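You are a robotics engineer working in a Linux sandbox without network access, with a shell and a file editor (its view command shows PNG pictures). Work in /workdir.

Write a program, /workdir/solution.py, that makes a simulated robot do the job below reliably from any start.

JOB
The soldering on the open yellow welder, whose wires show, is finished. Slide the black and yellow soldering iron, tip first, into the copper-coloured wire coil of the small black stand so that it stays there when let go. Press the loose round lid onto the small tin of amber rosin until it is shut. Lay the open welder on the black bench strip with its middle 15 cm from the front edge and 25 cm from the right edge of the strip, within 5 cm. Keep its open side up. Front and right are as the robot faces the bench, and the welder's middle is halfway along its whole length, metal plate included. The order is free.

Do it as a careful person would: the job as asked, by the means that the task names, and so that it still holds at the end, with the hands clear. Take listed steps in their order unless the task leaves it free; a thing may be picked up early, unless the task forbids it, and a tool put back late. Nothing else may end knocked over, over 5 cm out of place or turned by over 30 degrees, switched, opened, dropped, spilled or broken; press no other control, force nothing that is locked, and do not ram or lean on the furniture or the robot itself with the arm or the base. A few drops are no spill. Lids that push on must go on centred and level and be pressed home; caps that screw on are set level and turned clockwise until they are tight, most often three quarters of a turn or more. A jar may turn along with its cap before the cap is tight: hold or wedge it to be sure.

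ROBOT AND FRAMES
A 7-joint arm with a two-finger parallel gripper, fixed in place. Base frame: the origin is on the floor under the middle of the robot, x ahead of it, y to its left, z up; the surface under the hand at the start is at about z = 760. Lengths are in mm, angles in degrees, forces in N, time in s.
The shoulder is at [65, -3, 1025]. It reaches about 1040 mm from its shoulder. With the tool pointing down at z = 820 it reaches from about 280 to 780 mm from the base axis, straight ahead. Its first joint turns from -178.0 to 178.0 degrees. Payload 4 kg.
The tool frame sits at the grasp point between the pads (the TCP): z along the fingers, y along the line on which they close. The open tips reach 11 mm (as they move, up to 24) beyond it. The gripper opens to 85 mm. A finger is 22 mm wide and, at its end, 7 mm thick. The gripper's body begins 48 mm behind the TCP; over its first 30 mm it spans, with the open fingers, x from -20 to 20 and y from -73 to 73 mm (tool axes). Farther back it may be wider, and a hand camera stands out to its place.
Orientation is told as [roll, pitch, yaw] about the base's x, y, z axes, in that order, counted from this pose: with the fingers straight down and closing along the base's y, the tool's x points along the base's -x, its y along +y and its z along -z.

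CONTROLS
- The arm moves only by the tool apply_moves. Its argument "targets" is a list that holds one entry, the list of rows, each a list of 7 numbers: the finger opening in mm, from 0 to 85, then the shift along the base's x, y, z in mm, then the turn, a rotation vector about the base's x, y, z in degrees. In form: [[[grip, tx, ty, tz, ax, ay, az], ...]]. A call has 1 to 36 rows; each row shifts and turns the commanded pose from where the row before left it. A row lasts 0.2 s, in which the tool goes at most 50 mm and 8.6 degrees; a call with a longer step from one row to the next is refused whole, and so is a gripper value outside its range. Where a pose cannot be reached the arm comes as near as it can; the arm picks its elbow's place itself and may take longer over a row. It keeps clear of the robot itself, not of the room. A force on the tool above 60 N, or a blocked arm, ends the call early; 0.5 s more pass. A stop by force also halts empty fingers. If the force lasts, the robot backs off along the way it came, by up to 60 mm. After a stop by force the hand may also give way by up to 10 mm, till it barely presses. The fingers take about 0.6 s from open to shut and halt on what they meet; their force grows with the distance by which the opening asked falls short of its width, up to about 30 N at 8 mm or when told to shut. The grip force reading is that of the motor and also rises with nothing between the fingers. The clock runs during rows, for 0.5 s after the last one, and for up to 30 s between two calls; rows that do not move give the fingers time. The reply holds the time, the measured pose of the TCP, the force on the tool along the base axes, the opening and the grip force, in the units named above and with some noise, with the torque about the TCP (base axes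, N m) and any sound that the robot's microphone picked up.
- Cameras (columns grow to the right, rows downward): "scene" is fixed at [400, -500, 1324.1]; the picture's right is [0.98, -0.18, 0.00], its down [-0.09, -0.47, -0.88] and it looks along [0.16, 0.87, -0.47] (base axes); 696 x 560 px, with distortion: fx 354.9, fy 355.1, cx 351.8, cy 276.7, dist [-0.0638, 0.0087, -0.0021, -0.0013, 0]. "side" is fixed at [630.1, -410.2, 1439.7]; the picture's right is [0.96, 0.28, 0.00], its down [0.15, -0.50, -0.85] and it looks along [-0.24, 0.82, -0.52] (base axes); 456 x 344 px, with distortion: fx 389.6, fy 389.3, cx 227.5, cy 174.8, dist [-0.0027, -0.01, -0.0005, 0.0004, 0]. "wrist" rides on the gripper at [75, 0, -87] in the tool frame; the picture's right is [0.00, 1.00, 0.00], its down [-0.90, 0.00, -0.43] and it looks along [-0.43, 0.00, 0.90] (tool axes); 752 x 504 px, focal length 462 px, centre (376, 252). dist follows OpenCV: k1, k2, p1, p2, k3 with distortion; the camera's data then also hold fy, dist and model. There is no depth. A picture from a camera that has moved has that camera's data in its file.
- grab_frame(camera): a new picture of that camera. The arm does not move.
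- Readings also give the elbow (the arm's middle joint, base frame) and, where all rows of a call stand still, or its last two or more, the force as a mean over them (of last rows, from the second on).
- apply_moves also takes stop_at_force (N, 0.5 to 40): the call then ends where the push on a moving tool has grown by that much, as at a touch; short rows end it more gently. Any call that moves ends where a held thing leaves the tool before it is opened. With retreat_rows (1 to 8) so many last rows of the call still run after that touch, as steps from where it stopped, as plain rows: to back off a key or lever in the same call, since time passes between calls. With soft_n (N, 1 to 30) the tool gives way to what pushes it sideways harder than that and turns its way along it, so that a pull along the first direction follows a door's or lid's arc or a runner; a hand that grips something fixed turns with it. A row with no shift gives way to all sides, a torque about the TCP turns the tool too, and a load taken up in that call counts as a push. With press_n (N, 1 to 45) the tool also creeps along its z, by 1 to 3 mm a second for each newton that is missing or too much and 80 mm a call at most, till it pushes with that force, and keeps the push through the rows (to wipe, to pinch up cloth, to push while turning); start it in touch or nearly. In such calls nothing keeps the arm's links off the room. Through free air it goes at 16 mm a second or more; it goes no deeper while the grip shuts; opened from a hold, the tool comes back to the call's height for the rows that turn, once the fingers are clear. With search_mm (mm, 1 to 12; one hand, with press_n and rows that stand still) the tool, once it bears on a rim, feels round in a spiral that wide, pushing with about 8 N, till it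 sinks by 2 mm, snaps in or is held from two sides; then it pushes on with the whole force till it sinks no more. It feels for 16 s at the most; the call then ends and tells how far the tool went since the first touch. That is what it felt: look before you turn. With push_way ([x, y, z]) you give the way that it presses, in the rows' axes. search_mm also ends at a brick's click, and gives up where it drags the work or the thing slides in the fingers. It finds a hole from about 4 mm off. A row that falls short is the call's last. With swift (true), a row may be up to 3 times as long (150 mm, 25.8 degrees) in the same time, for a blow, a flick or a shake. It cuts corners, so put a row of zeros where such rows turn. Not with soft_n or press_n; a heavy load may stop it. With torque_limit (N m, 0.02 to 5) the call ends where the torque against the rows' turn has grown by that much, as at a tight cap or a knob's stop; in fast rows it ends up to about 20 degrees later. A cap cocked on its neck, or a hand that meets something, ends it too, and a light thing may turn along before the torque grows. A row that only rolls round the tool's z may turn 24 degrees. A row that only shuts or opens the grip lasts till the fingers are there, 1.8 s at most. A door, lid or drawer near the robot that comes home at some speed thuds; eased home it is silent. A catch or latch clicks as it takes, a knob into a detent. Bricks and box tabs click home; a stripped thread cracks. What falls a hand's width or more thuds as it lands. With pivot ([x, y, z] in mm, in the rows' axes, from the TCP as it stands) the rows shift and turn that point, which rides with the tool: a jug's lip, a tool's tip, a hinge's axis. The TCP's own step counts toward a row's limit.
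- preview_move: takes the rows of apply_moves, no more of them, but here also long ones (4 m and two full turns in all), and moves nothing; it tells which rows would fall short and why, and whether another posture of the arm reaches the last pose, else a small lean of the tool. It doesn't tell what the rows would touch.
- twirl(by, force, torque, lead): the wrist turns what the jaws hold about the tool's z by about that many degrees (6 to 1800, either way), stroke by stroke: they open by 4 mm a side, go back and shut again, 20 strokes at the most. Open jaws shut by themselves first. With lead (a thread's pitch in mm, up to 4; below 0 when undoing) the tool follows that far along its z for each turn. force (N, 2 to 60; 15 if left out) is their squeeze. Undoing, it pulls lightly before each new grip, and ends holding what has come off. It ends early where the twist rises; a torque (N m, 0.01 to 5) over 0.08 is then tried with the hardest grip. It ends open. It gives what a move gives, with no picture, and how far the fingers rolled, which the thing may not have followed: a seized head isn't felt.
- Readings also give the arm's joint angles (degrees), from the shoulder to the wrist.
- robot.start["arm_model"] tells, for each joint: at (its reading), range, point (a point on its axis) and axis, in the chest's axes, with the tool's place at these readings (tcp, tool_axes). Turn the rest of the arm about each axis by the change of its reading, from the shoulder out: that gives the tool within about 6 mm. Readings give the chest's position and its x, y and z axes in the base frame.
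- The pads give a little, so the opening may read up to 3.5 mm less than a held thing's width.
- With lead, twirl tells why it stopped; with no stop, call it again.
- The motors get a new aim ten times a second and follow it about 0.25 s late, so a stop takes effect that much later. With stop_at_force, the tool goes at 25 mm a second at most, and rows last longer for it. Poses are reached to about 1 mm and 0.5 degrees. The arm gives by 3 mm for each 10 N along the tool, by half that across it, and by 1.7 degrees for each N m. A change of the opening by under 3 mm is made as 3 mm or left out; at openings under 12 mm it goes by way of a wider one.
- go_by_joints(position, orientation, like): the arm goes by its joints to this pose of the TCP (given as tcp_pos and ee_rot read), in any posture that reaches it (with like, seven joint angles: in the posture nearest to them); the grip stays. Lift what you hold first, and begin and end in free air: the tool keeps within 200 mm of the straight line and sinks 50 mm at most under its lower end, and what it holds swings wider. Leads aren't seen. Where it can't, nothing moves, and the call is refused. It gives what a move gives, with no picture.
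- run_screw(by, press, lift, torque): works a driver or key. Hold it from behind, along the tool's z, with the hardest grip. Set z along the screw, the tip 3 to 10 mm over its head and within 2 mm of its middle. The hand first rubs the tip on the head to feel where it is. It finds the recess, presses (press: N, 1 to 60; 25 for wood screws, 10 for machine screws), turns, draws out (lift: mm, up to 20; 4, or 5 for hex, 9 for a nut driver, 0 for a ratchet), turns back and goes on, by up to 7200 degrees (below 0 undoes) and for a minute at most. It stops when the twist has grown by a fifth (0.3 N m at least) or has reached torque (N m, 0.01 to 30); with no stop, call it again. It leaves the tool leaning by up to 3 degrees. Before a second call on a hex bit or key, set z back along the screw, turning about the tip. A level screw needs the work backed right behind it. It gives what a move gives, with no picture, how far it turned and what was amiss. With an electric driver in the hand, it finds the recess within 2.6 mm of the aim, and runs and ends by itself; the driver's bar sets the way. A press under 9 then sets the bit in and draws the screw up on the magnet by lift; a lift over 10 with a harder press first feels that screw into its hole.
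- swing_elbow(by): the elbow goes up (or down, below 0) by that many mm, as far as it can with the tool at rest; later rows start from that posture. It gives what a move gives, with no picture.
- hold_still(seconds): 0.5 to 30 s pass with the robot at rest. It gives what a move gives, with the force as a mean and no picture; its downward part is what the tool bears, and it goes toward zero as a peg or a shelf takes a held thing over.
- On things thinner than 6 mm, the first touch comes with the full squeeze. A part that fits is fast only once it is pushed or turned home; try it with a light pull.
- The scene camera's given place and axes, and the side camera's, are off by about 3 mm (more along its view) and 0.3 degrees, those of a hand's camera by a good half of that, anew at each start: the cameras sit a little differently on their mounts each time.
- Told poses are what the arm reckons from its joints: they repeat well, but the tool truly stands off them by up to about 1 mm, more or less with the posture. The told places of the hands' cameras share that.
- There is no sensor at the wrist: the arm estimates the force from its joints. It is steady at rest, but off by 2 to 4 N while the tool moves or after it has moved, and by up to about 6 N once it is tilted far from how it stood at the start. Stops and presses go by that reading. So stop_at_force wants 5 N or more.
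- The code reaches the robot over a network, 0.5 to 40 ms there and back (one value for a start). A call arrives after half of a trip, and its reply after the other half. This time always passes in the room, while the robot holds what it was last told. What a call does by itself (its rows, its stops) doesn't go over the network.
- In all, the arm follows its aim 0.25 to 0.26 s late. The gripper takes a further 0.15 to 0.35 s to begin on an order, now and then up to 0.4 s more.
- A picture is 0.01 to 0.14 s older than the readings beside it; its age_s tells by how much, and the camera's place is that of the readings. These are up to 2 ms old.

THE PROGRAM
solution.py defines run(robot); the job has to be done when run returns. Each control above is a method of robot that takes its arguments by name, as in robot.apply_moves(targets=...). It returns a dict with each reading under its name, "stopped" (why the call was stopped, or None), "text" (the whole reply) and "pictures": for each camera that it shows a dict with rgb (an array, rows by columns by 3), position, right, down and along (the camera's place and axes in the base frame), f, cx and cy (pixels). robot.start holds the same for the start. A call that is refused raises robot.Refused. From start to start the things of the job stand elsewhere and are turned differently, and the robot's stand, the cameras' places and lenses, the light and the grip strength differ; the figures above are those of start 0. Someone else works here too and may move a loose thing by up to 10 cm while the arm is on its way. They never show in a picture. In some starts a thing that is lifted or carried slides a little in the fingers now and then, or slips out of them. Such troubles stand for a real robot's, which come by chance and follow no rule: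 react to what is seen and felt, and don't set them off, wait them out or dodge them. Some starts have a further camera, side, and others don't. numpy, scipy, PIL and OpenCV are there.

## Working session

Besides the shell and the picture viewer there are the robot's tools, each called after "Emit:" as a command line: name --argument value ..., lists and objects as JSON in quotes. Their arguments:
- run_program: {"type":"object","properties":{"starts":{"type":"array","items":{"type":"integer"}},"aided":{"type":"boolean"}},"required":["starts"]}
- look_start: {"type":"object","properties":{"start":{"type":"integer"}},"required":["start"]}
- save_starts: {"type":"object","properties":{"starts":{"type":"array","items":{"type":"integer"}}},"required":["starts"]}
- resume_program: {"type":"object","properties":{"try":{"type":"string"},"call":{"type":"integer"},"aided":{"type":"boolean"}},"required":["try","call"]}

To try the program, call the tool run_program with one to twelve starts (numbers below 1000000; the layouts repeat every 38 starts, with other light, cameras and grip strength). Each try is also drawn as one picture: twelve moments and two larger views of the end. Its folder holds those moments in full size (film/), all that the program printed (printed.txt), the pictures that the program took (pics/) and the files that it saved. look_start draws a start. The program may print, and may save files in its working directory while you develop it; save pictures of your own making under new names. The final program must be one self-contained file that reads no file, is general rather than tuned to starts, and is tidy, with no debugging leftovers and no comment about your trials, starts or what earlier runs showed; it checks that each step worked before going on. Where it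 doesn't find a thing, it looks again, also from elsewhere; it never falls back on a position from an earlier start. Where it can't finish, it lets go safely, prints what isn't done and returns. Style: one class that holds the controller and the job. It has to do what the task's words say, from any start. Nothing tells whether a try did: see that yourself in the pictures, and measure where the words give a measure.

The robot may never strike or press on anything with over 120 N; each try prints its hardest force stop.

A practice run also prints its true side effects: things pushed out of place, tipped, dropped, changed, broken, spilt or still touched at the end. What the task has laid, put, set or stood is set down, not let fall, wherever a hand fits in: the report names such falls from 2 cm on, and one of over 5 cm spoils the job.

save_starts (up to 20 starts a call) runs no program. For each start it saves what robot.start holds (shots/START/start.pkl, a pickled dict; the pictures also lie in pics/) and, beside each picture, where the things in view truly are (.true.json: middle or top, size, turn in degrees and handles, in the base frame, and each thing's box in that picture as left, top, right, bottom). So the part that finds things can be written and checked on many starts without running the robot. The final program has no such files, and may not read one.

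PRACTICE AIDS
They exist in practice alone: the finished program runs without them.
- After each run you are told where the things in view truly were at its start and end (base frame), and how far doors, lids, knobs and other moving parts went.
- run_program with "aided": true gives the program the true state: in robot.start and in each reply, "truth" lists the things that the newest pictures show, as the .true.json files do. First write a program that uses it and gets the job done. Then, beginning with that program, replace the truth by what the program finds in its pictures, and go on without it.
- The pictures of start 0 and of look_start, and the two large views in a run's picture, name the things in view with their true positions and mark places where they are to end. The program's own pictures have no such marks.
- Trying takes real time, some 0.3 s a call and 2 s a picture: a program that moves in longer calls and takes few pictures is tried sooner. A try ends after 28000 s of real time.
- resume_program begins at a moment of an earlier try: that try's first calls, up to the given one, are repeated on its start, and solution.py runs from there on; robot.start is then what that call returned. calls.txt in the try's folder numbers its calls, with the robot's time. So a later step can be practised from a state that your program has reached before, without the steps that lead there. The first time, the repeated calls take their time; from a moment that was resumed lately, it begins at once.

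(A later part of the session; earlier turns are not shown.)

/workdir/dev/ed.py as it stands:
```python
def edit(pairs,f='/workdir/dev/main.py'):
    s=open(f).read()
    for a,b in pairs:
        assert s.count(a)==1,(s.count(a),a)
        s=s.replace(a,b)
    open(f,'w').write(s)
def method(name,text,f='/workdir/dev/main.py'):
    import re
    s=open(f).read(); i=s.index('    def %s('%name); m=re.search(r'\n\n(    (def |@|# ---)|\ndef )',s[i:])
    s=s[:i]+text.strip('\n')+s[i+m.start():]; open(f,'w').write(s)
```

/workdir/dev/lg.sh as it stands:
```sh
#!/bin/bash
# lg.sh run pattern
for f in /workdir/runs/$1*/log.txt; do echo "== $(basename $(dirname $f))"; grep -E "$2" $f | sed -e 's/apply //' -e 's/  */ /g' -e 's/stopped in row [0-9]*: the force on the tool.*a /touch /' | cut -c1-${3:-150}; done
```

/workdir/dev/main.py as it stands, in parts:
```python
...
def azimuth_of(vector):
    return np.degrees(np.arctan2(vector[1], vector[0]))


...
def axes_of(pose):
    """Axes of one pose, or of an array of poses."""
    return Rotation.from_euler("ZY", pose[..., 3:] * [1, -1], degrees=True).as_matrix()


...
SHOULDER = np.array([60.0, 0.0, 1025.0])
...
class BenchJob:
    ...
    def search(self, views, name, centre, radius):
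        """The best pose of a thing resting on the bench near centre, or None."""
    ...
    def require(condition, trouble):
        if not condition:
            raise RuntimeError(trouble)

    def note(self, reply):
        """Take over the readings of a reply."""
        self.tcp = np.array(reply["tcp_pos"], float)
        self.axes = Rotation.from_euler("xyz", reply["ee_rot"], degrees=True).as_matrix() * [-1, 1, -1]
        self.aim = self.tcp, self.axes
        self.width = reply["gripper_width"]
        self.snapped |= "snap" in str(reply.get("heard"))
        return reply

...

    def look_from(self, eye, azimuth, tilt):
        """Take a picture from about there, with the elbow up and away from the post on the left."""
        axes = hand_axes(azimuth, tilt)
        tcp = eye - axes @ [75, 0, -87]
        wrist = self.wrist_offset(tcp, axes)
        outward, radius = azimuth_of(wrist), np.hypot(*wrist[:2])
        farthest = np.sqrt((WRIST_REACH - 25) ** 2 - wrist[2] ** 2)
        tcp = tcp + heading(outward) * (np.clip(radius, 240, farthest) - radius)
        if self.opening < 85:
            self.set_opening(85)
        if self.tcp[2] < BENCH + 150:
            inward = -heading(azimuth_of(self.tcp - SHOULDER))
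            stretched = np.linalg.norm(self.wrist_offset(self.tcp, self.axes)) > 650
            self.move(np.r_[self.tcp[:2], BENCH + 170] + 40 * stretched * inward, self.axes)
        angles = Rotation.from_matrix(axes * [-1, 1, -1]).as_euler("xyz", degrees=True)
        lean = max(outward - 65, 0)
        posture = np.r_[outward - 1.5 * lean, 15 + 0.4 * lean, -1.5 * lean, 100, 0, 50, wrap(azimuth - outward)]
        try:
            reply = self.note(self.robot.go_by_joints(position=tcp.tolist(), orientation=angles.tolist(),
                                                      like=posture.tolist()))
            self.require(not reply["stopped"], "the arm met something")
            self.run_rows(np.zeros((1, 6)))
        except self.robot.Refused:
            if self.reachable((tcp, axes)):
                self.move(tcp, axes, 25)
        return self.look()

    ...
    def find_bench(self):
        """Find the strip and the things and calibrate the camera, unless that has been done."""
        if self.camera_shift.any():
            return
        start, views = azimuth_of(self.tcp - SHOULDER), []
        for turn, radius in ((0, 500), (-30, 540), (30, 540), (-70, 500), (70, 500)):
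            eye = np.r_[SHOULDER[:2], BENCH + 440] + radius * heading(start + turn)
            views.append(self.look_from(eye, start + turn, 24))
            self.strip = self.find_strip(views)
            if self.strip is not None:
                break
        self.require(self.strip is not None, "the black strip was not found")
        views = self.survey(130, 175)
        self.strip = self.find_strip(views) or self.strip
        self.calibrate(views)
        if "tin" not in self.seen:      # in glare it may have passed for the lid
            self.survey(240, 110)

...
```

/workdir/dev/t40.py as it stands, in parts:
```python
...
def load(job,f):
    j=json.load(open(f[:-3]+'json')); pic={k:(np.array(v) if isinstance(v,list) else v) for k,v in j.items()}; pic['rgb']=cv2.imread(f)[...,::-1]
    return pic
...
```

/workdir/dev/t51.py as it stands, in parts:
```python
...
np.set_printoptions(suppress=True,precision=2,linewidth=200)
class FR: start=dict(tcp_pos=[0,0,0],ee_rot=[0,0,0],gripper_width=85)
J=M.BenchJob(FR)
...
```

Emit:
run_program --starts '[120]' --aided true

```text
start 120: the program ran to its end; ended at 2 s after 2 calls; force stops 0; side effects: none; picture: runs/060_start120/film.png
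truly, at the start (base frame, mm): soldering iron middle [391.0, 290.0, 773.0], turned 54.0 degrees; iron stand coil top [247.0, 530.0, 795.0], turned -136.0 degrees; rosin tin middle [116.0, 643.0, 770.0], turned -90.0 degrees; open welder middle [575.0, 330.0, 786.0], turned -34.0 degrees; black bench strip top [116.0, 527.0, 760.0], turned -45.0 degrees; rosin tin lid middle [-14.0, 580.0, 764.0], turned -45.0 degrees
truly, at the end (base frame, mm): soldering iron middle [391.0, 290.0, 773.0], turned 54.0 degrees; iron stand coil top [247.0, 530.0, 795.0], turned -136.0 degrees; rosin tin middle [116.0, 643.0, 770.0], turned -90.0 degrees; open welder middle [575.0, 330.0, 786.0], turned -34.0 degrees; black bench strip top [116.0, 527.0, 760.0], turned -45.0 degrees; rosin tin lid middle [-14.0, 580.0, 764.0], turned -45.0 degrees
t: 0.0
tcp_pos: [-74.1, 368.4, 1085.2]
ee_rot: [-0.1, 0.0, 0.1]
contact_force: [0.0, 0.0, 0.0]
ft_torque: [0.0, 0.0, 0.0]
gripper_width: 85.2
gripper_force: 0.0
joint angles: [77.5, 15.4, -42.8, 85.7, 10.4, 83.1, 59.5]
elbow: [90.0, 103.0, 1431.9]
chest position: [-0.0, 0.0, 1024.9]
chest axes: [[1.0, 0.0004, 0.0], [-0.0004, 1.0, 0.0], [0.0, 0.0, 1.0]]
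{'at': [77.46, 15.37, -42.84, 85.68, 10.45, 83.1, 59.54], 'range': [[-175.0, 175.0], [-126.0, 126.0], [-175.0, 175.0], [2.0, 145.0], [-175.0, 175.0], [-117.0, 117.0], [-175.0, 175.0]], 'point': [[60.0, 0.0, -128.4], [65.2, -1.2, 0.0], [83.6, 51.9, 202.9], [90.2, 103.2, 406.9], [-20.4, 278.4, 382.7], [-73.9, 368.9, 369.9], [-74.0, 368.6, 202.4]], 'axis': [[0.0, 0.0, 1.0], [-0.9761, 0.2172, 0.0], [-0.0576, -0.2587, -0.9642], [-0.8582, -0.4807, 0.1802], [0.5043, -0.8549, 0.1213], [-0.8613, -0.5081, 0.0002], [-0.0003, 0.0011, 1.0]], 'slides': [False, False, False, False, False, False, False], 'tcp': [-74.0, 368.4, 60.4], 'tool_axes': [[-1.0, -0.0013, -0.0003], [-0.0013, 1.0, -0.0011], [0.0003, -0.0011, -1.0]]}
go_by_joints {'position': array([-100.,  439., 1090.]), 'orientation': array([ -0.,  24., -70.]), 'like': array([ 42.,  33., -68., 100.,   0.,  50.,   0.])} t: 1.2
tcp_pos: [-74.4, 370.2, 1084.9]
ee_rot: [0.7, 0.3, -1.5]
contact_force: [1.4, 2.9, 0.8]
ft_torque: [-0.27, 0.22, 0.01]
gripper_width: 85.2
gripper_force: 0.1
joint angles: [77.3, 15.0, -42.6, 86.1, 10.3, 82.2, 58.2]
elbow: [90.1, 99.9, 1431.9]
chest position: [-0.0, 0.0, 1024.9]
chest axes: [[1.0, 0.0, 0.0], [0.0, 1.0, 0.0], [0.0, 0.0, 1.0]]
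stops so far: 1
stopped: the arm was blocked (arm near the robot's body); the commanded pose is now the measured one
the arm met something
go_by_joints {'position': array([ -99.,  439., 1090.]), 'orientation': array([  0.,  24., -70.]), 'like': array([ 43.,  33., -67., 100.,   0.,  50.,   0.])} t: 2.2
tcp_pos: [-74.2, 370.7, 1085.0]
ee_rot: [0.7, 0.3, -1.9]
contact_force: [0.6, 0.7, 0.4]
ft_torque: [0.01, 0.06, 0.05]
gripper_width: 85.2
gripper_force: 0.0
joint angles: [77.4, 15.0, -42.6, 86.0, 10.3, 82.2, 57.9]
elbow: [90.2, 100.9, 1432.1]
chest position: [-0.0, 0.0, 1024.9]
chest axes: [[1.0, 0.0, 0.0], [0.0, 1.0, 0.0], [0.0, 0.0, 1.0]]
stops so far: 2
stopped: the arm was blocked (arm near the robot's body); the commanded pose is now the measured one
the arm met something
```

View /workdir/runs/059_start120/film.png

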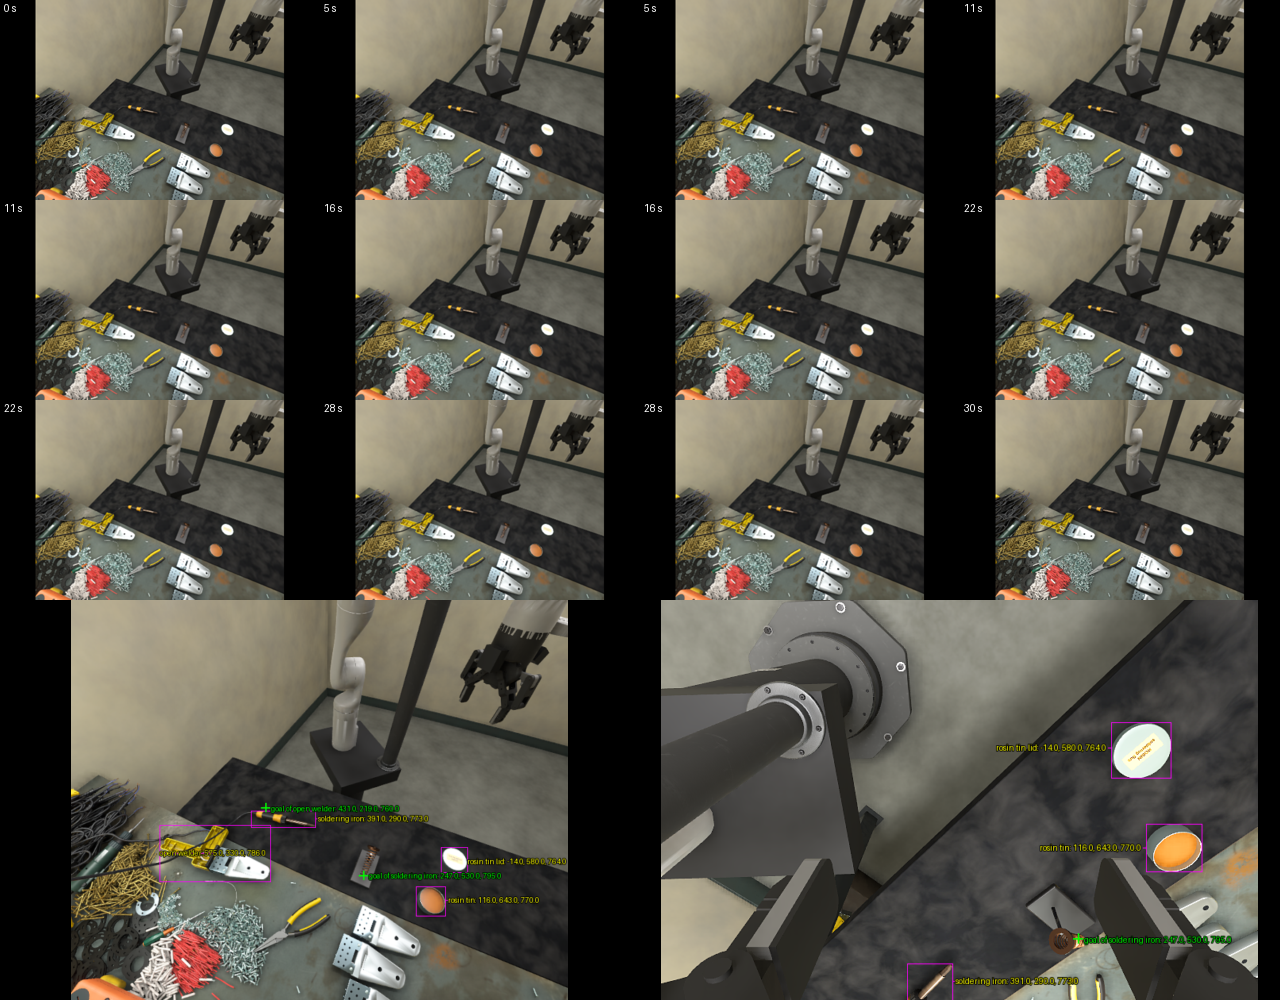

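```bash
cd /workdir/dev; cat > t56.py <<'E'
import json,glob,re,numpy as np
d={}
for f in glob.glob('../runs/*/pics/000_wrist.json')+glob.glob('../shots/*/pics/000_wrist.json'):
    s=int(re.search(r'(?:start|shots/)(\d+)',f).group(1)); j=json.load(open(f))
    A=np.array([j['right'],j['down'],j['along']]); x=-.904*A[1]-.427*A[2]; z=-.427*A[1]+.904*A[2]
    t=np.array(j['position'])-75*x+87*z
    d[s]=(np.degrees(np.arctan2(t[1],t[0]-60)),np.hypot(t[1],t[0]-60),t[2],np.degrees(np.arctan2(x[1],x[0]))%360)
L=sorted(d.items(),key=lambda kv:kv[1][0]); print(len(L))
for s,v in L[:10]+L[-16:]: print(s,s%38,np.round(v).astype(int))
V=np.array([v for _,v in L]); print(V.min(0),V.max(0))
E
python3 t56.py
```

```text
89
3 3 [ -29  490 1025  180]
80 4 [ -20  402 1093  180]
117 3 [ -14  438 1061  180]
25 25 [ -10  400 1082  180]
27 27 [  -9  411 1031  180]
126 12 [  -4  399 1040  180]
96 20 [   5  483 1014  180]
17 17 [   6  400 1076  180]
108 32 [   7  427 1011  180]
110 34 [   7  400 1087  180]
127 13 [  84  457 1052  180]
1 1 [  85  366 1109  180]
14 14 [  88  452 1068  180]
24 24 [  90  455 1023  180]
93 17 [  91  456 1035  180]
107 31 [  91  456 1051  180]
123 9 [  94  375 1089  180]
97 21 [  94  424 1025  180]
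32 32 [  95  453 1055  180]
10 10 [  96  376 1100  180]
8 8 [  97  378 1085  180]
121 7 [  99  380 1088  180]
5 5 [ 101  428 1051  180]
87 11 [ 101  467 1034  180]
113 37 [ 106  388 1081  180]
120 6 [ 110  391 1086  180]
[ -28.9194971   345.58853585 1008.0159381   179.83565494] [ 110.12532051  495.99437281 1117.6190032   180.25215223]
```

```bash
cd /workdir/dev; cat > p53.py <<'E'
from ed import *
edit([('''        self.width = reply["gripper_width"]
''','''        self.width, self.joints = reply["gripper_width"], reply["joint angles"]
'''),
('''    def look_from(self, eye, azimuth, tilt):
''','''    def go_by_joints(self, tcp, axes, posture):
        """Go through free air in about this posture. Tells whether the robot's body allowed it."""
        angles = Rotation.from_matrix(axes * [-1, 1, -1]).as_euler("xyz", degrees=True)
        stopped = self.note(self.robot.go_by_joints(position=tcp.tolist(), orientation=angles.tolist(),
                                                    like=posture.tolist()))["stopped"]
        self.require(not stopped or "robot's body" in str(stopped), "the arm met something")
        return not stopped

    def swing_aside(self, angle):
        """Turn the arm about its first joint alone, away from the post on its left."""
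        turn = axes_of(np.array([0, 0, 0, -angle, 0]))
        self.go_by_joints(SHOULDER + turn @ (self.tcp - SHOULDER), turn @ self.axes,
                          np.r_[self.joints[0] - angle, self.joints[1:]])

    def look_from(self, eye, azimuth, tilt):
'''),
('''        angles = Rotation.from_matrix(axes * [-1, 1, -1]).as_euler("xyz", degrees=True)
        lean =''','''        lean ='''),
('''            reply = self.note(self.robot.go_by_joints(position=tcp.tolist(), orientation=angles.tolist(),
                                                      like=posture.tolist()))
            self.require(not reply["stopped"], "the arm met something")
''','''            if not self.go_by_joints(tcp, axes, posture):
                self.swing_aside(15)
                self.go_by_joints(tcp, axes, posture)
'''),
('''        start, views = azimuth_of(self.tcp - SHOULDER), []
''','''        if azimuth_of(self.tcp - SHOULDER) > 85:
            self.swing_aside(azimuth_of(self.tcp - SHOULDER) - 70)
        start, views = azimuth_of(self.tcp - SHOULDER), []
''')])
E
PYTHONPATH=. python3 p53.py; sed -i "s/gripper_width=85)/gripper_width=85,**{'joint angles':[0]*7})/" t51.py
cat > tw_start.py <<'E'

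def _tweak(job,P):
    job.stow_iron=job.lay_welder=lambda:None
    job.shut_tin=lambda:print(np.array(job.strip),sorted(job.seen))
E
cat main.py harness.py tw_start.py > ../solution.py; python3 -m py_compile ../solution.py
```

```text
(no output)
```

Emit:
save_starts --starts '[7606,7618,7644,7656,7682,7694,7720,7732,7758,7770,7796,7808,7834,7846,7872,7884,7910,7922,7948,7960]'

```text
shots/7606: start.pkl, pics/000_scene.true.json, pics/000_wrist.true.json, pics/000_side.true.json
shots/7618: start.pkl, pics/000_scene.true.json, pics/000_wrist.true.json, pics/000_side.true.json
shots/7644: start.pkl, pics/000_scene.true.json, pics/000_wrist.true.json, pics/000_side.true.json
shots/7656: start.pkl, pics/000_scene.true.json, pics/000_wrist.true.json, pics/000_side.true.json
shots/7682: start.pkl, pics/000_scene.true.json, pics/000_wrist.true.json, pics/000_side.true.json
shots/7694: start.pkl, pics/000_scene.true.json, pics/000_wrist.true.json, pics/000_side.true.json
shots/7720: start.pkl, pics/000_scene.true.json, pics/000_wrist.true.json, pics/000_side.true.json
shots/7732: start.pkl, pics/000_scene.true.json, pics/000_wrist.true.json, pics/000_side.true.json
shots/7758: start.pkl, pics/000_scene.true.json, pics/000_wrist.true.json, pics/000_side.true.json
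shots/7770: start.pkl, pics/000_scene.true.json, pics/000_wrist.true.json, pics/000_side.true.json
shots/7796: start.pkl, pics/000_scene.true.json, pics/000_wrist.true.json, pics/000_side.true.json
shots/7808: start.pkl, pics/000_scene.true.json, pics/000_wrist.true.json, pics/000_side.true.json
shots/7834: start.pkl, pics/000_scene.true.json, pics/000_wrist.true.json, pics/000_side.true.json
shots/7846: start.pkl, pics/000_scene.true.json, pics/000_wrist.true.json, pics/000_side.true.json
shots/7872: start.pkl, pics/000_scene.true.json, pics/000_wrist.true.json, pics/000_side.true.json
shots/7884: start.pkl, pics/000_scene.true.json, pics/000_wrist.true.json, pics/000_side.true.json
shots/7910: start.pkl, pics/000_scene.true.json, pics/000_wrist.true.json, pics/000_side.true.json
shots/7922: start.pkl, pics/000_scene.true.json, pics/000_wrist.true.json, pics/000_side.true.json
shots/7948: start.pkl, pics/000_scene.true.json, pics/000_wrist.true.json, pics/000_side.true.json
shots/7960: start.pkl, pics/000_scene.true.json, pics/000_wrist.true.json, pics/000_side.true.json
```

```bash
cd /workdir/dev; python3 t56.py | tail -10
```

```text
32 32 [  95  453 1055  180]
10 10 [  96  376 1100  180]
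8 8 [  97  378 1085  180]
121 7 [  99  380 1088  180]
5 5 [ 101  428 1051  180]
87 11 [ 101  467 1034  180]
7846 18 [ 104  470 1028  180]
113 37 [ 106  388 1081  180]
120 6 [ 110  391 1086  180]
[ -28.9194971   345.58853585 1008.0159381   179.83565494] [ 110.12532051  495.99437281 1117.6190032   180.25215223]
```

Emit:
run_program --starts '[120,113,7846,87]' --aided true

```text
start 120: the program ran to its end; ended at 21 s after 16 calls; force stops 0; side effects: none; picture: runs/062_start120/film.png
truly, at the start (base frame, mm): soldering iron middle [391.0, 290.0, 773.0], turned 54.0 degrees; iron stand coil top [247.0, 530.0, 795.0], turned -136.0 degrees; rosin tin middle [116.0, 643.0, 770.0], turned -90.0 degrees; open welder middle [575.0, 330.0, 786.0], turned -34.0 degrees; black bench strip top [116.0, 527.0, 760.0], turned -45.0 degrees; rosin tin lid middle [-14.0, 580.0, 764.0], turned -45.0 degrees
truly, at the end (base frame, mm): soldering iron middle [391.0, 290.0, 773.0], turned 54.0 degrees; iron stand coil top [247.0, 530.0, 795.0], turned -136.0 degrees; rosin tin middle [116.0, 643.0, 770.0], turned -90.0 degrees; open welder middle [575.0, 330.0, 786.0], turned -34.0 degrees; black bench strip top [116.0, 527.0, 760.0], turned -45.0 degrees; rosin tin lid middle [-14.0, 580.0, 764.0], turned -45.0 degrees; iron stand middle [226.0, 509.0, 804.0], turned -45.0 degrees; heater plate middle [252.0, 664.0, 771.0], turned -47.0 degrees; short screw middle [17.0, 880.0, 762.0], turned 65.0 degrees
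truly, parts that move: pliers handle turns from 0 (shut) to 28 (open) degrees: 0 at the start, 0 to 0 on the way, 0 at the end
[ 45.  307.5 598.5] ['iron', 'lid', 'stand', 'tin', 'welder']
Done: the tin is shut, the iron is in its stand and the welder is in its place.
t 21.1 calls 16 pics 5 cpu 5

start 113: the program ran to its end; ended at 38 s after 28 calls; force stops 0; side effects: none; picture: runs/062_start113/film.png
truly, at the start (base frame, mm): soldering iron middle [461.0, 361.0, 773.0], turned 54.0 degrees; iron stand coil top [318.0, 601.0, 795.0], turned -136.0 degrees; rosin tin middle [211.0, 465.0, 770.0], turned 32.0 degrees; open welder middle [646.0, 401.0, 786.0], turned -34.0 degrees; black bench strip top [187.0, 598.0, 760.0], turned -45.0 degrees; rosin tin lid middle [56.0, 651.0, 764.0], turned -45.0 degrees
truly, at the end (base frame, mm): soldering iron middle [461.0, 361.0, 773.0], turned 54.0 degrees; iron stand coil top [318.0, 601.0, 795.0], turned -136.0 degrees; rosin tin middle [211.0, 465.0, 770.0], turned 32.0 degrees; open welder middle [646.0, 401.0, 786.0], turned -34.0 degrees; black bench strip top [187.0, 598.0, 760.0], turned -45.0 degrees; rosin tin lid middle [56.0, 651.0, 764.0], turned -45.0 degrees; iron stand middle [297.0, 580.0, 804.0], turned -45.0 degrees; heater plate middle [322.0, 735.0, 771.0], turned -47.0 degrees; heater plate middle [384.0, 771.0, 771.0], turned -45.0 degrees
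truly, parts that move: pliers handle turns from 0 (shut) to 28 (open) degrees: 0 at the start, 0 to 0 on the way, 0 at the end; driver bit turns from 0 (shut) to 360 (open) degrees: -0 at the start, -0 to -0 on the way, -0 at the end; driver socket switch turns from -12 (shut) to 12 (open) degrees: 12 at the start, 12 to 12 on the way, 12 at the end
[ 45.  409.5 697.5] ['iron', 'lid', 'stand', 'tin', 'welder']
Done: the tin is shut, the iron is in its stand and the welder is in its place.
t 38.1 calls 28 pics 9 cpu 10

start 7846: the program ran to its end; ended at 22 s after 16 calls; force stops 0; side effects: none; picture: runs/062_start7846/film.png
truly, at the start (base frame, mm): soldering iron middle [391.0, 290.0, 773.0], turned 54.0 degrees; iron stand coil top [247.0, 530.0, 795.0], turned -136.0 degrees; rosin tin middle [148.0, 607.0, 770.0], turned -84.0 degrees; open welder middle [575.0, 330.0, 786.0], turned -34.0 degrees; black bench strip top [116.0, 527.0, 760.0], turned -45.0 degrees; rosin tin lid middle [-14.0, 580.0, 764.0], turned -45.0 degrees; iron stand middle [226.0, 509.0, 804.0], turned -45.0 degrees; heater plate middle [252.0, 664.0, 771.0], turned -47.0 degrees
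truly, at the end (base frame, mm): soldering iron middle [391.0, 290.0, 773.0], turned 54.0 degrees; iron stand coil top [247.0, 530.0, 795.0], turned -136.0 degrees; rosin tin middle [148.0, 607.0, 770.0], turned -84.0 degrees; open welder middle [575.0, 330.0, 786.0], turned -34.0 degrees; black bench strip top [116.0, 527.0, 760.0], turned -45.0 degrees; rosin tin lid middle [-14.0, 580.0, 764.0], turned -45.0 degrees; iron stand middle [226.0, 509.0, 804.0], turned -45.0 degrees; heater plate middle [252.0, 664.0, 771.0], turned -47.0 degrees; short screw middle [17.0, 880.0, 762.0], turned 65.0 degrees
truly, parts that move: pliers handle turns from 0 (shut) to 28 (open) degrees: 0 at the start, 0 to 0 on the way, 0 at the end
[ 45.2 310.5 598.5] ['iron', 'lid', 'stand', 'tin', 'welder']
Done: the tin is shut, the iron is in its stand and the welder is in its place.
t 21.6 calls 16 pics 5 cpu 6

start 87: the program ran to its end; ended at 22 s after 16 calls; force stops 0; side effects: none; picture: runs/062_start87/film.png
truly, at the start (base frame, mm): soldering iron middle [426.0, 325.0, 773.0], turned 54.0 degrees; iron stand coil top [283.0, 565.0, 795.0], turned -136.0 degrees; rosin tin middle [69.0, 695.0, 770.0], turned -124.0 degrees; open welder middle [611.0, 365.0, 786.0], turned -34.0 degrees; black bench strip top [152.0, 562.0, 760.0], turned -45.0 degrees; rosin tin lid middle [21.0, 615.0, 764.0], turned -45.0 degrees; iron stand middle [262.0, 544.0, 804.0], turned -45.0 degrees
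truly, at the end (base frame, mm): soldering iron middle [426.0, 325.0, 773.0], turned 54.0 degrees; iron stand coil top [283.0, 565.0, 795.0], turned -136.0 degrees; rosin tin middle [69.0, 695.0, 770.0], turned -124.0 degrees; open welder middle [611.0, 365.0, 786.0], turned -34.0 degrees; black bench strip top [152.0, 562.0, 760.0], turned -45.0 degrees; rosin tin lid middle [21.0, 615.0, 764.0], turned -45.0 degrees; iron stand middle [262.0, 544.0, 804.0], turned -45.0 degrees; heater plate middle [287.0, 699.0, 771.0], turned -47.0 degrees; short screw middle [53.0, 916.0, 762.0], turned 65.0 degrees
truly, parts that move: pliers handle turns from 0 (shut) to 28 (open) degrees: 0 at the start, 0 to 0 on the way, 0 at the end
[ 45.  361.5 649.5] ['iron', 'lid', 'stand', 'tin', 'welder']
Done: the tin is shut, the iron is in its stand and the welder is in its place.
t 22.3 calls 16 pics 5 cpu 5
```

```bash
cd /workdir/dev; ./lg.sh 061 'go_by|!!|find_strip' 150 | head -50; sed 's/SHOULDER) > 85:/SHOULDER) > 185:/' main.py | cat - harness.py tw_start.py > ../solution.py
```

```text
== 061*grep: /workdir/runs/061*/log.txt: No such file or directory
```

Emit:
run_program --starts '[120]' --aided true

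```text
start 120: the program ran to its end; ended at 22 s after 17 calls; force stops 0; side effects: none; picture: runs/063_start120/film.png
truly, at the start (base frame, mm): soldering iron middle [391.0, 290.0, 773.0], turned 54.0 degrees; iron stand coil top [247.0, 530.0, 795.0], turned -136.0 degrees; rosin tin middle [116.0, 643.0, 770.0], turned -90.0 degrees; open welder middle [575.0, 330.0, 786.0], turned -34.0 degrees; black bench strip top [116.0, 527.0, 760.0], turned -45.0 degrees; rosin tin lid middle [-14.0, 580.0, 764.0], turned -45.0 degrees
truly, at the end (base frame, mm): soldering iron middle [391.0, 290.0, 773.0], turned 54.0 degrees; iron stand coil top [247.0, 530.0, 795.0], turned -136.0 degrees; rosin tin middle [116.0, 643.0, 770.0], turned -90.0 degrees; open welder middle [575.0, 330.0, 786.0], turned -34.0 degrees; black bench strip top [116.0, 527.0, 760.0], turned -45.0 degrees; rosin tin lid middle [-14.0, 580.0, 764.0], turned -45.0 degrees; iron stand middle [226.0, 509.0, 804.0], turned -45.0 degrees; heater plate middle [252.0, 664.0, 771.0], turned -47.0 degrees; short screw middle [17.0, 880.0, 762.0], turned 65.0 degrees
truly, parts that move: pliers handle turns from 0 (shut) to 28 (open) degrees: 0 at the start, 0 to 0 on the way, 0 at the end
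[ 45.  307.5 598.5] ['iron', 'lid', 'stand', 'tin', 'welder']
Done: the tin is shut, the iron is in its stand and the welder is in its place.
t 22.2 calls 17 pics 5 cpu 5
```

```bash
cd /workdir/dev; ./lg.sh 062 'go_by|!!|find_strip' 190 | head -50
```

```text
== 062_start113
1 2.4 x0.7 go_by find_bench/swing_aside/go_by_joints [ 193.2 364.6 1079.5] F [ 0.9 0.2 -0.1] w 85.1 q [ 44 13 -32 88 7 81 67]
2 6.5 x0.7 go_by find_bench/look_from/go_by_joints [ 220.3 438.4 1090.1] F [1.2 0.9 1.1] w 85.1 q [ 54 6 -18 98 3 53 -3]
 find_strip [ 45. 409.5 700.5] 142.75950089983058 ('true', 45.0, 420, 379)
5 10.4 x0.7 go_by survey/look_from/go_by_joints [ 535.3 199.2 1086.9] F [0.4 4.1 0.3] w 85.1 q [ 12 9 -5 98 -13 45 27]
8 13.5 x0.8 go_by survey/look_from/go_by_joints [ 384.6 350. 1087.3] F [-0.4 0.6 0. ] w 85.1 q [ 34 3 -15 104 5 42 -8]
11 16.8 x0.8 go_by survey/look_from/go_by_joints [ 234.3 500.4 1086.8] F [0.2 3.2 0.3] w 85.1 q [ 70 12 -10 94 22 49 -39]
14 19.7 x0.8 go_by survey/look_from/go_by_joints [ 84.7 650.9 1087.2] F [-0.8 1.8 -0.5] w 85.1 q [ 86 31 -19 66 34 64 -53]
 find_strip [ 45. 409.5 697.5] 325.1842443868783 ('true', 45.0, 420, 379)
17 29.7 x0.8 go_by survey/look_from/go_by_joints [ 580.5 251.2 1102.9] F [ 0. 1.3 -0.2] w 85.1 q [ 32 32 16 54 -11 87 19]
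20 32.6 x0.8 go_by survey/look_from/go_by_joints [ 432.9 399.3 1102.7] F [ 0.5 2.5 -0.1] w 85.1 q [ 62 27 26 63 -12 84 6]
23 35.0 x0.8 go_by survey/look_from/go_by_joints [ 285. 546.6 1101.9] F [-0.5 1.9 -0.6] w 85.1 q [ 78 34 21 50 -10 89 -12]
26 37.4 x0.8 go_by survey/look_from/go_by_joints [ 131.9 622.6 1102.7] F [-0.2 3.2 -0.2] w 85.1 q [ 91 42 18 36 -9 96 -24]
== 062_start120
1 2.5 x0.7 go_by find_bench/swing_aside/go_by_joints [ 194.2 368.1 1085.3] F [-0.9 0. 0.1] w 85.2 q [ 38 15 -42 86 10 83 60]
2 6.3 x0.7 go_by find_bench/look_from/go_by_joints [ 220. 438.5 1089.9] F [0.1 0.9 2.2] w 85.2 q [ 52 6 -19 98 3 53 -2]
 find_strip [ 45. 307.5 598.5] 123.53096626226547 ('true', 45.0, 320, 379)
5 10.1 x0.7 go_by survey/look_from/go_by_joints [ 462.7 127.3 1086.9] F [1.3 3.2 0.3] w 85.2 q [ 8 -3 0 110 -19 47 38]
8 13.9 x0.7 go_by survey/look_from/go_by_joints [ 327. 294.8 1086.8] F [ 0.2 0.9 -2.3] w 85.2 q [ 40 -8 -8 115 2 43 -6]
11 17.4 x0.8 go_by survey/look_from/go_by_joints [ 162.2 428.1 1086.7] F [1.7 1.6 1.1] w 85.2 q [ 55 1 -34 106 24 50 -48]
14 20.4 x0.7 go_by survey/look_from/go_by_joints [ 12.4 579.1 1086.5] F [-1.1 -0.7 1.7] w 85.2 q [ 88 24 -27 80 39 64 -66]
 find_strip [ 45. 307.5 598.5] 305.69576432672636 ('true', 45.0, 320, 379)
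== 062_start7846
1 2.4 x0.8 go_by find_bench/swing_aside/go_by_joints [ 221.4 442.1 1026.3] F [-0.6 -0.6 0.3] w 85.1 q [ 59 24 -17 80 7 77 70]
2 6.8 x0.7 go_by find_bench/look_from/go_by_joints [ 219.8 438.7 1089.6] F [ 1. -0.6 1.1] w 85.1 q [ 58 5 -13 98 2 53 -2]
 find_strip [ 44.8 307.5 598.5] 129.03387281023316 ('true', 45.0, 320, 379)
5 10.6 x0.7 go_by survey/look_from/go_by_joints [ 463.2 125.9 1086.7] F [0.5 3.1 0.2] w 85.1 q [ 9 -3 2 111 -20 47 38]
8 14.3 x0.7 go_by survey/look_from/go_by_joints [ 327.9 294.6 1086.9] F [ 1.4 -1.1 1.2] w 85.1 q [ 40 -8 -9 115 2 43 -6]
11 17.9 x0.7 go_by survey/look_from/go_by_joints [ 164.7 427.3 1087.1] F [1.4 0.2 0. ] w 85.1 q [ 54 1 -34 106 24 50 -48]
14 20.9 x0.7 go_by survey/look_from/go_by_joints [ 14.6 579.4 1087.2] F [1.3 0.9 1. ] w 85.1 q [ 88 24 -27 80 40 64 -66]
 find_strip [ 45.2 310.5 598.5] 304.91596511548926 ('true', 45.0, 320, 379)
== 062_start87
1 2.3 x0.7 go_by find_bench/swing_aside/go_by_joints [ 220.1 439. 1032.9] F [-0.6 0.7 0.5] w 85.1 q [ 61 23 -14 80 6 77 74]
2 6.8 x0.7 go_by find_bench/look_from/go_by_joints [ 219.6 438.8 1089.5] F [0.4 1.7 0.3] w 85.1 q [ 56 5 -15 98 2 53 -2]
 find_strip [ 45.5 364.5 652.5] 134.27283159727273 ('true', 45.0, 370, 380)
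5 10.8 x0.7 go_by survey/look_from/go_by_joints [ 502.1 172.4 1087.1] F [0.7 2.1 1.3] w 85.1 q [ 3 4 -12 104 -15 45 31]
8 14.1 x0.9 go_by survey/look_from/go_by_joints [ 350.1 321.4 1086.9] F [1.2 0.8 1.3] w 85.1 q [ 33 -3 -15 110 2 42 -5]
11 17.4 x0.8 go_by survey/look_from/go_by_joints [ 198.8 470.2 1086.2] F [1.7 1.1 0.2] w 85.1 q [ 75 6 -9 100 22 48 -42]
14 20.9 x0.7 go_by survey/look_from/go_by_joints [ 48.2 618.9 1087.3] F [ 0.2 -0.2 0.7] w 85.1 q [ 88 27 -21 73 36 63 -59]
 find_strip [ 45. 361.5 649.5] 291.0073090687864 ('true', 45.0, 370, 380)
```

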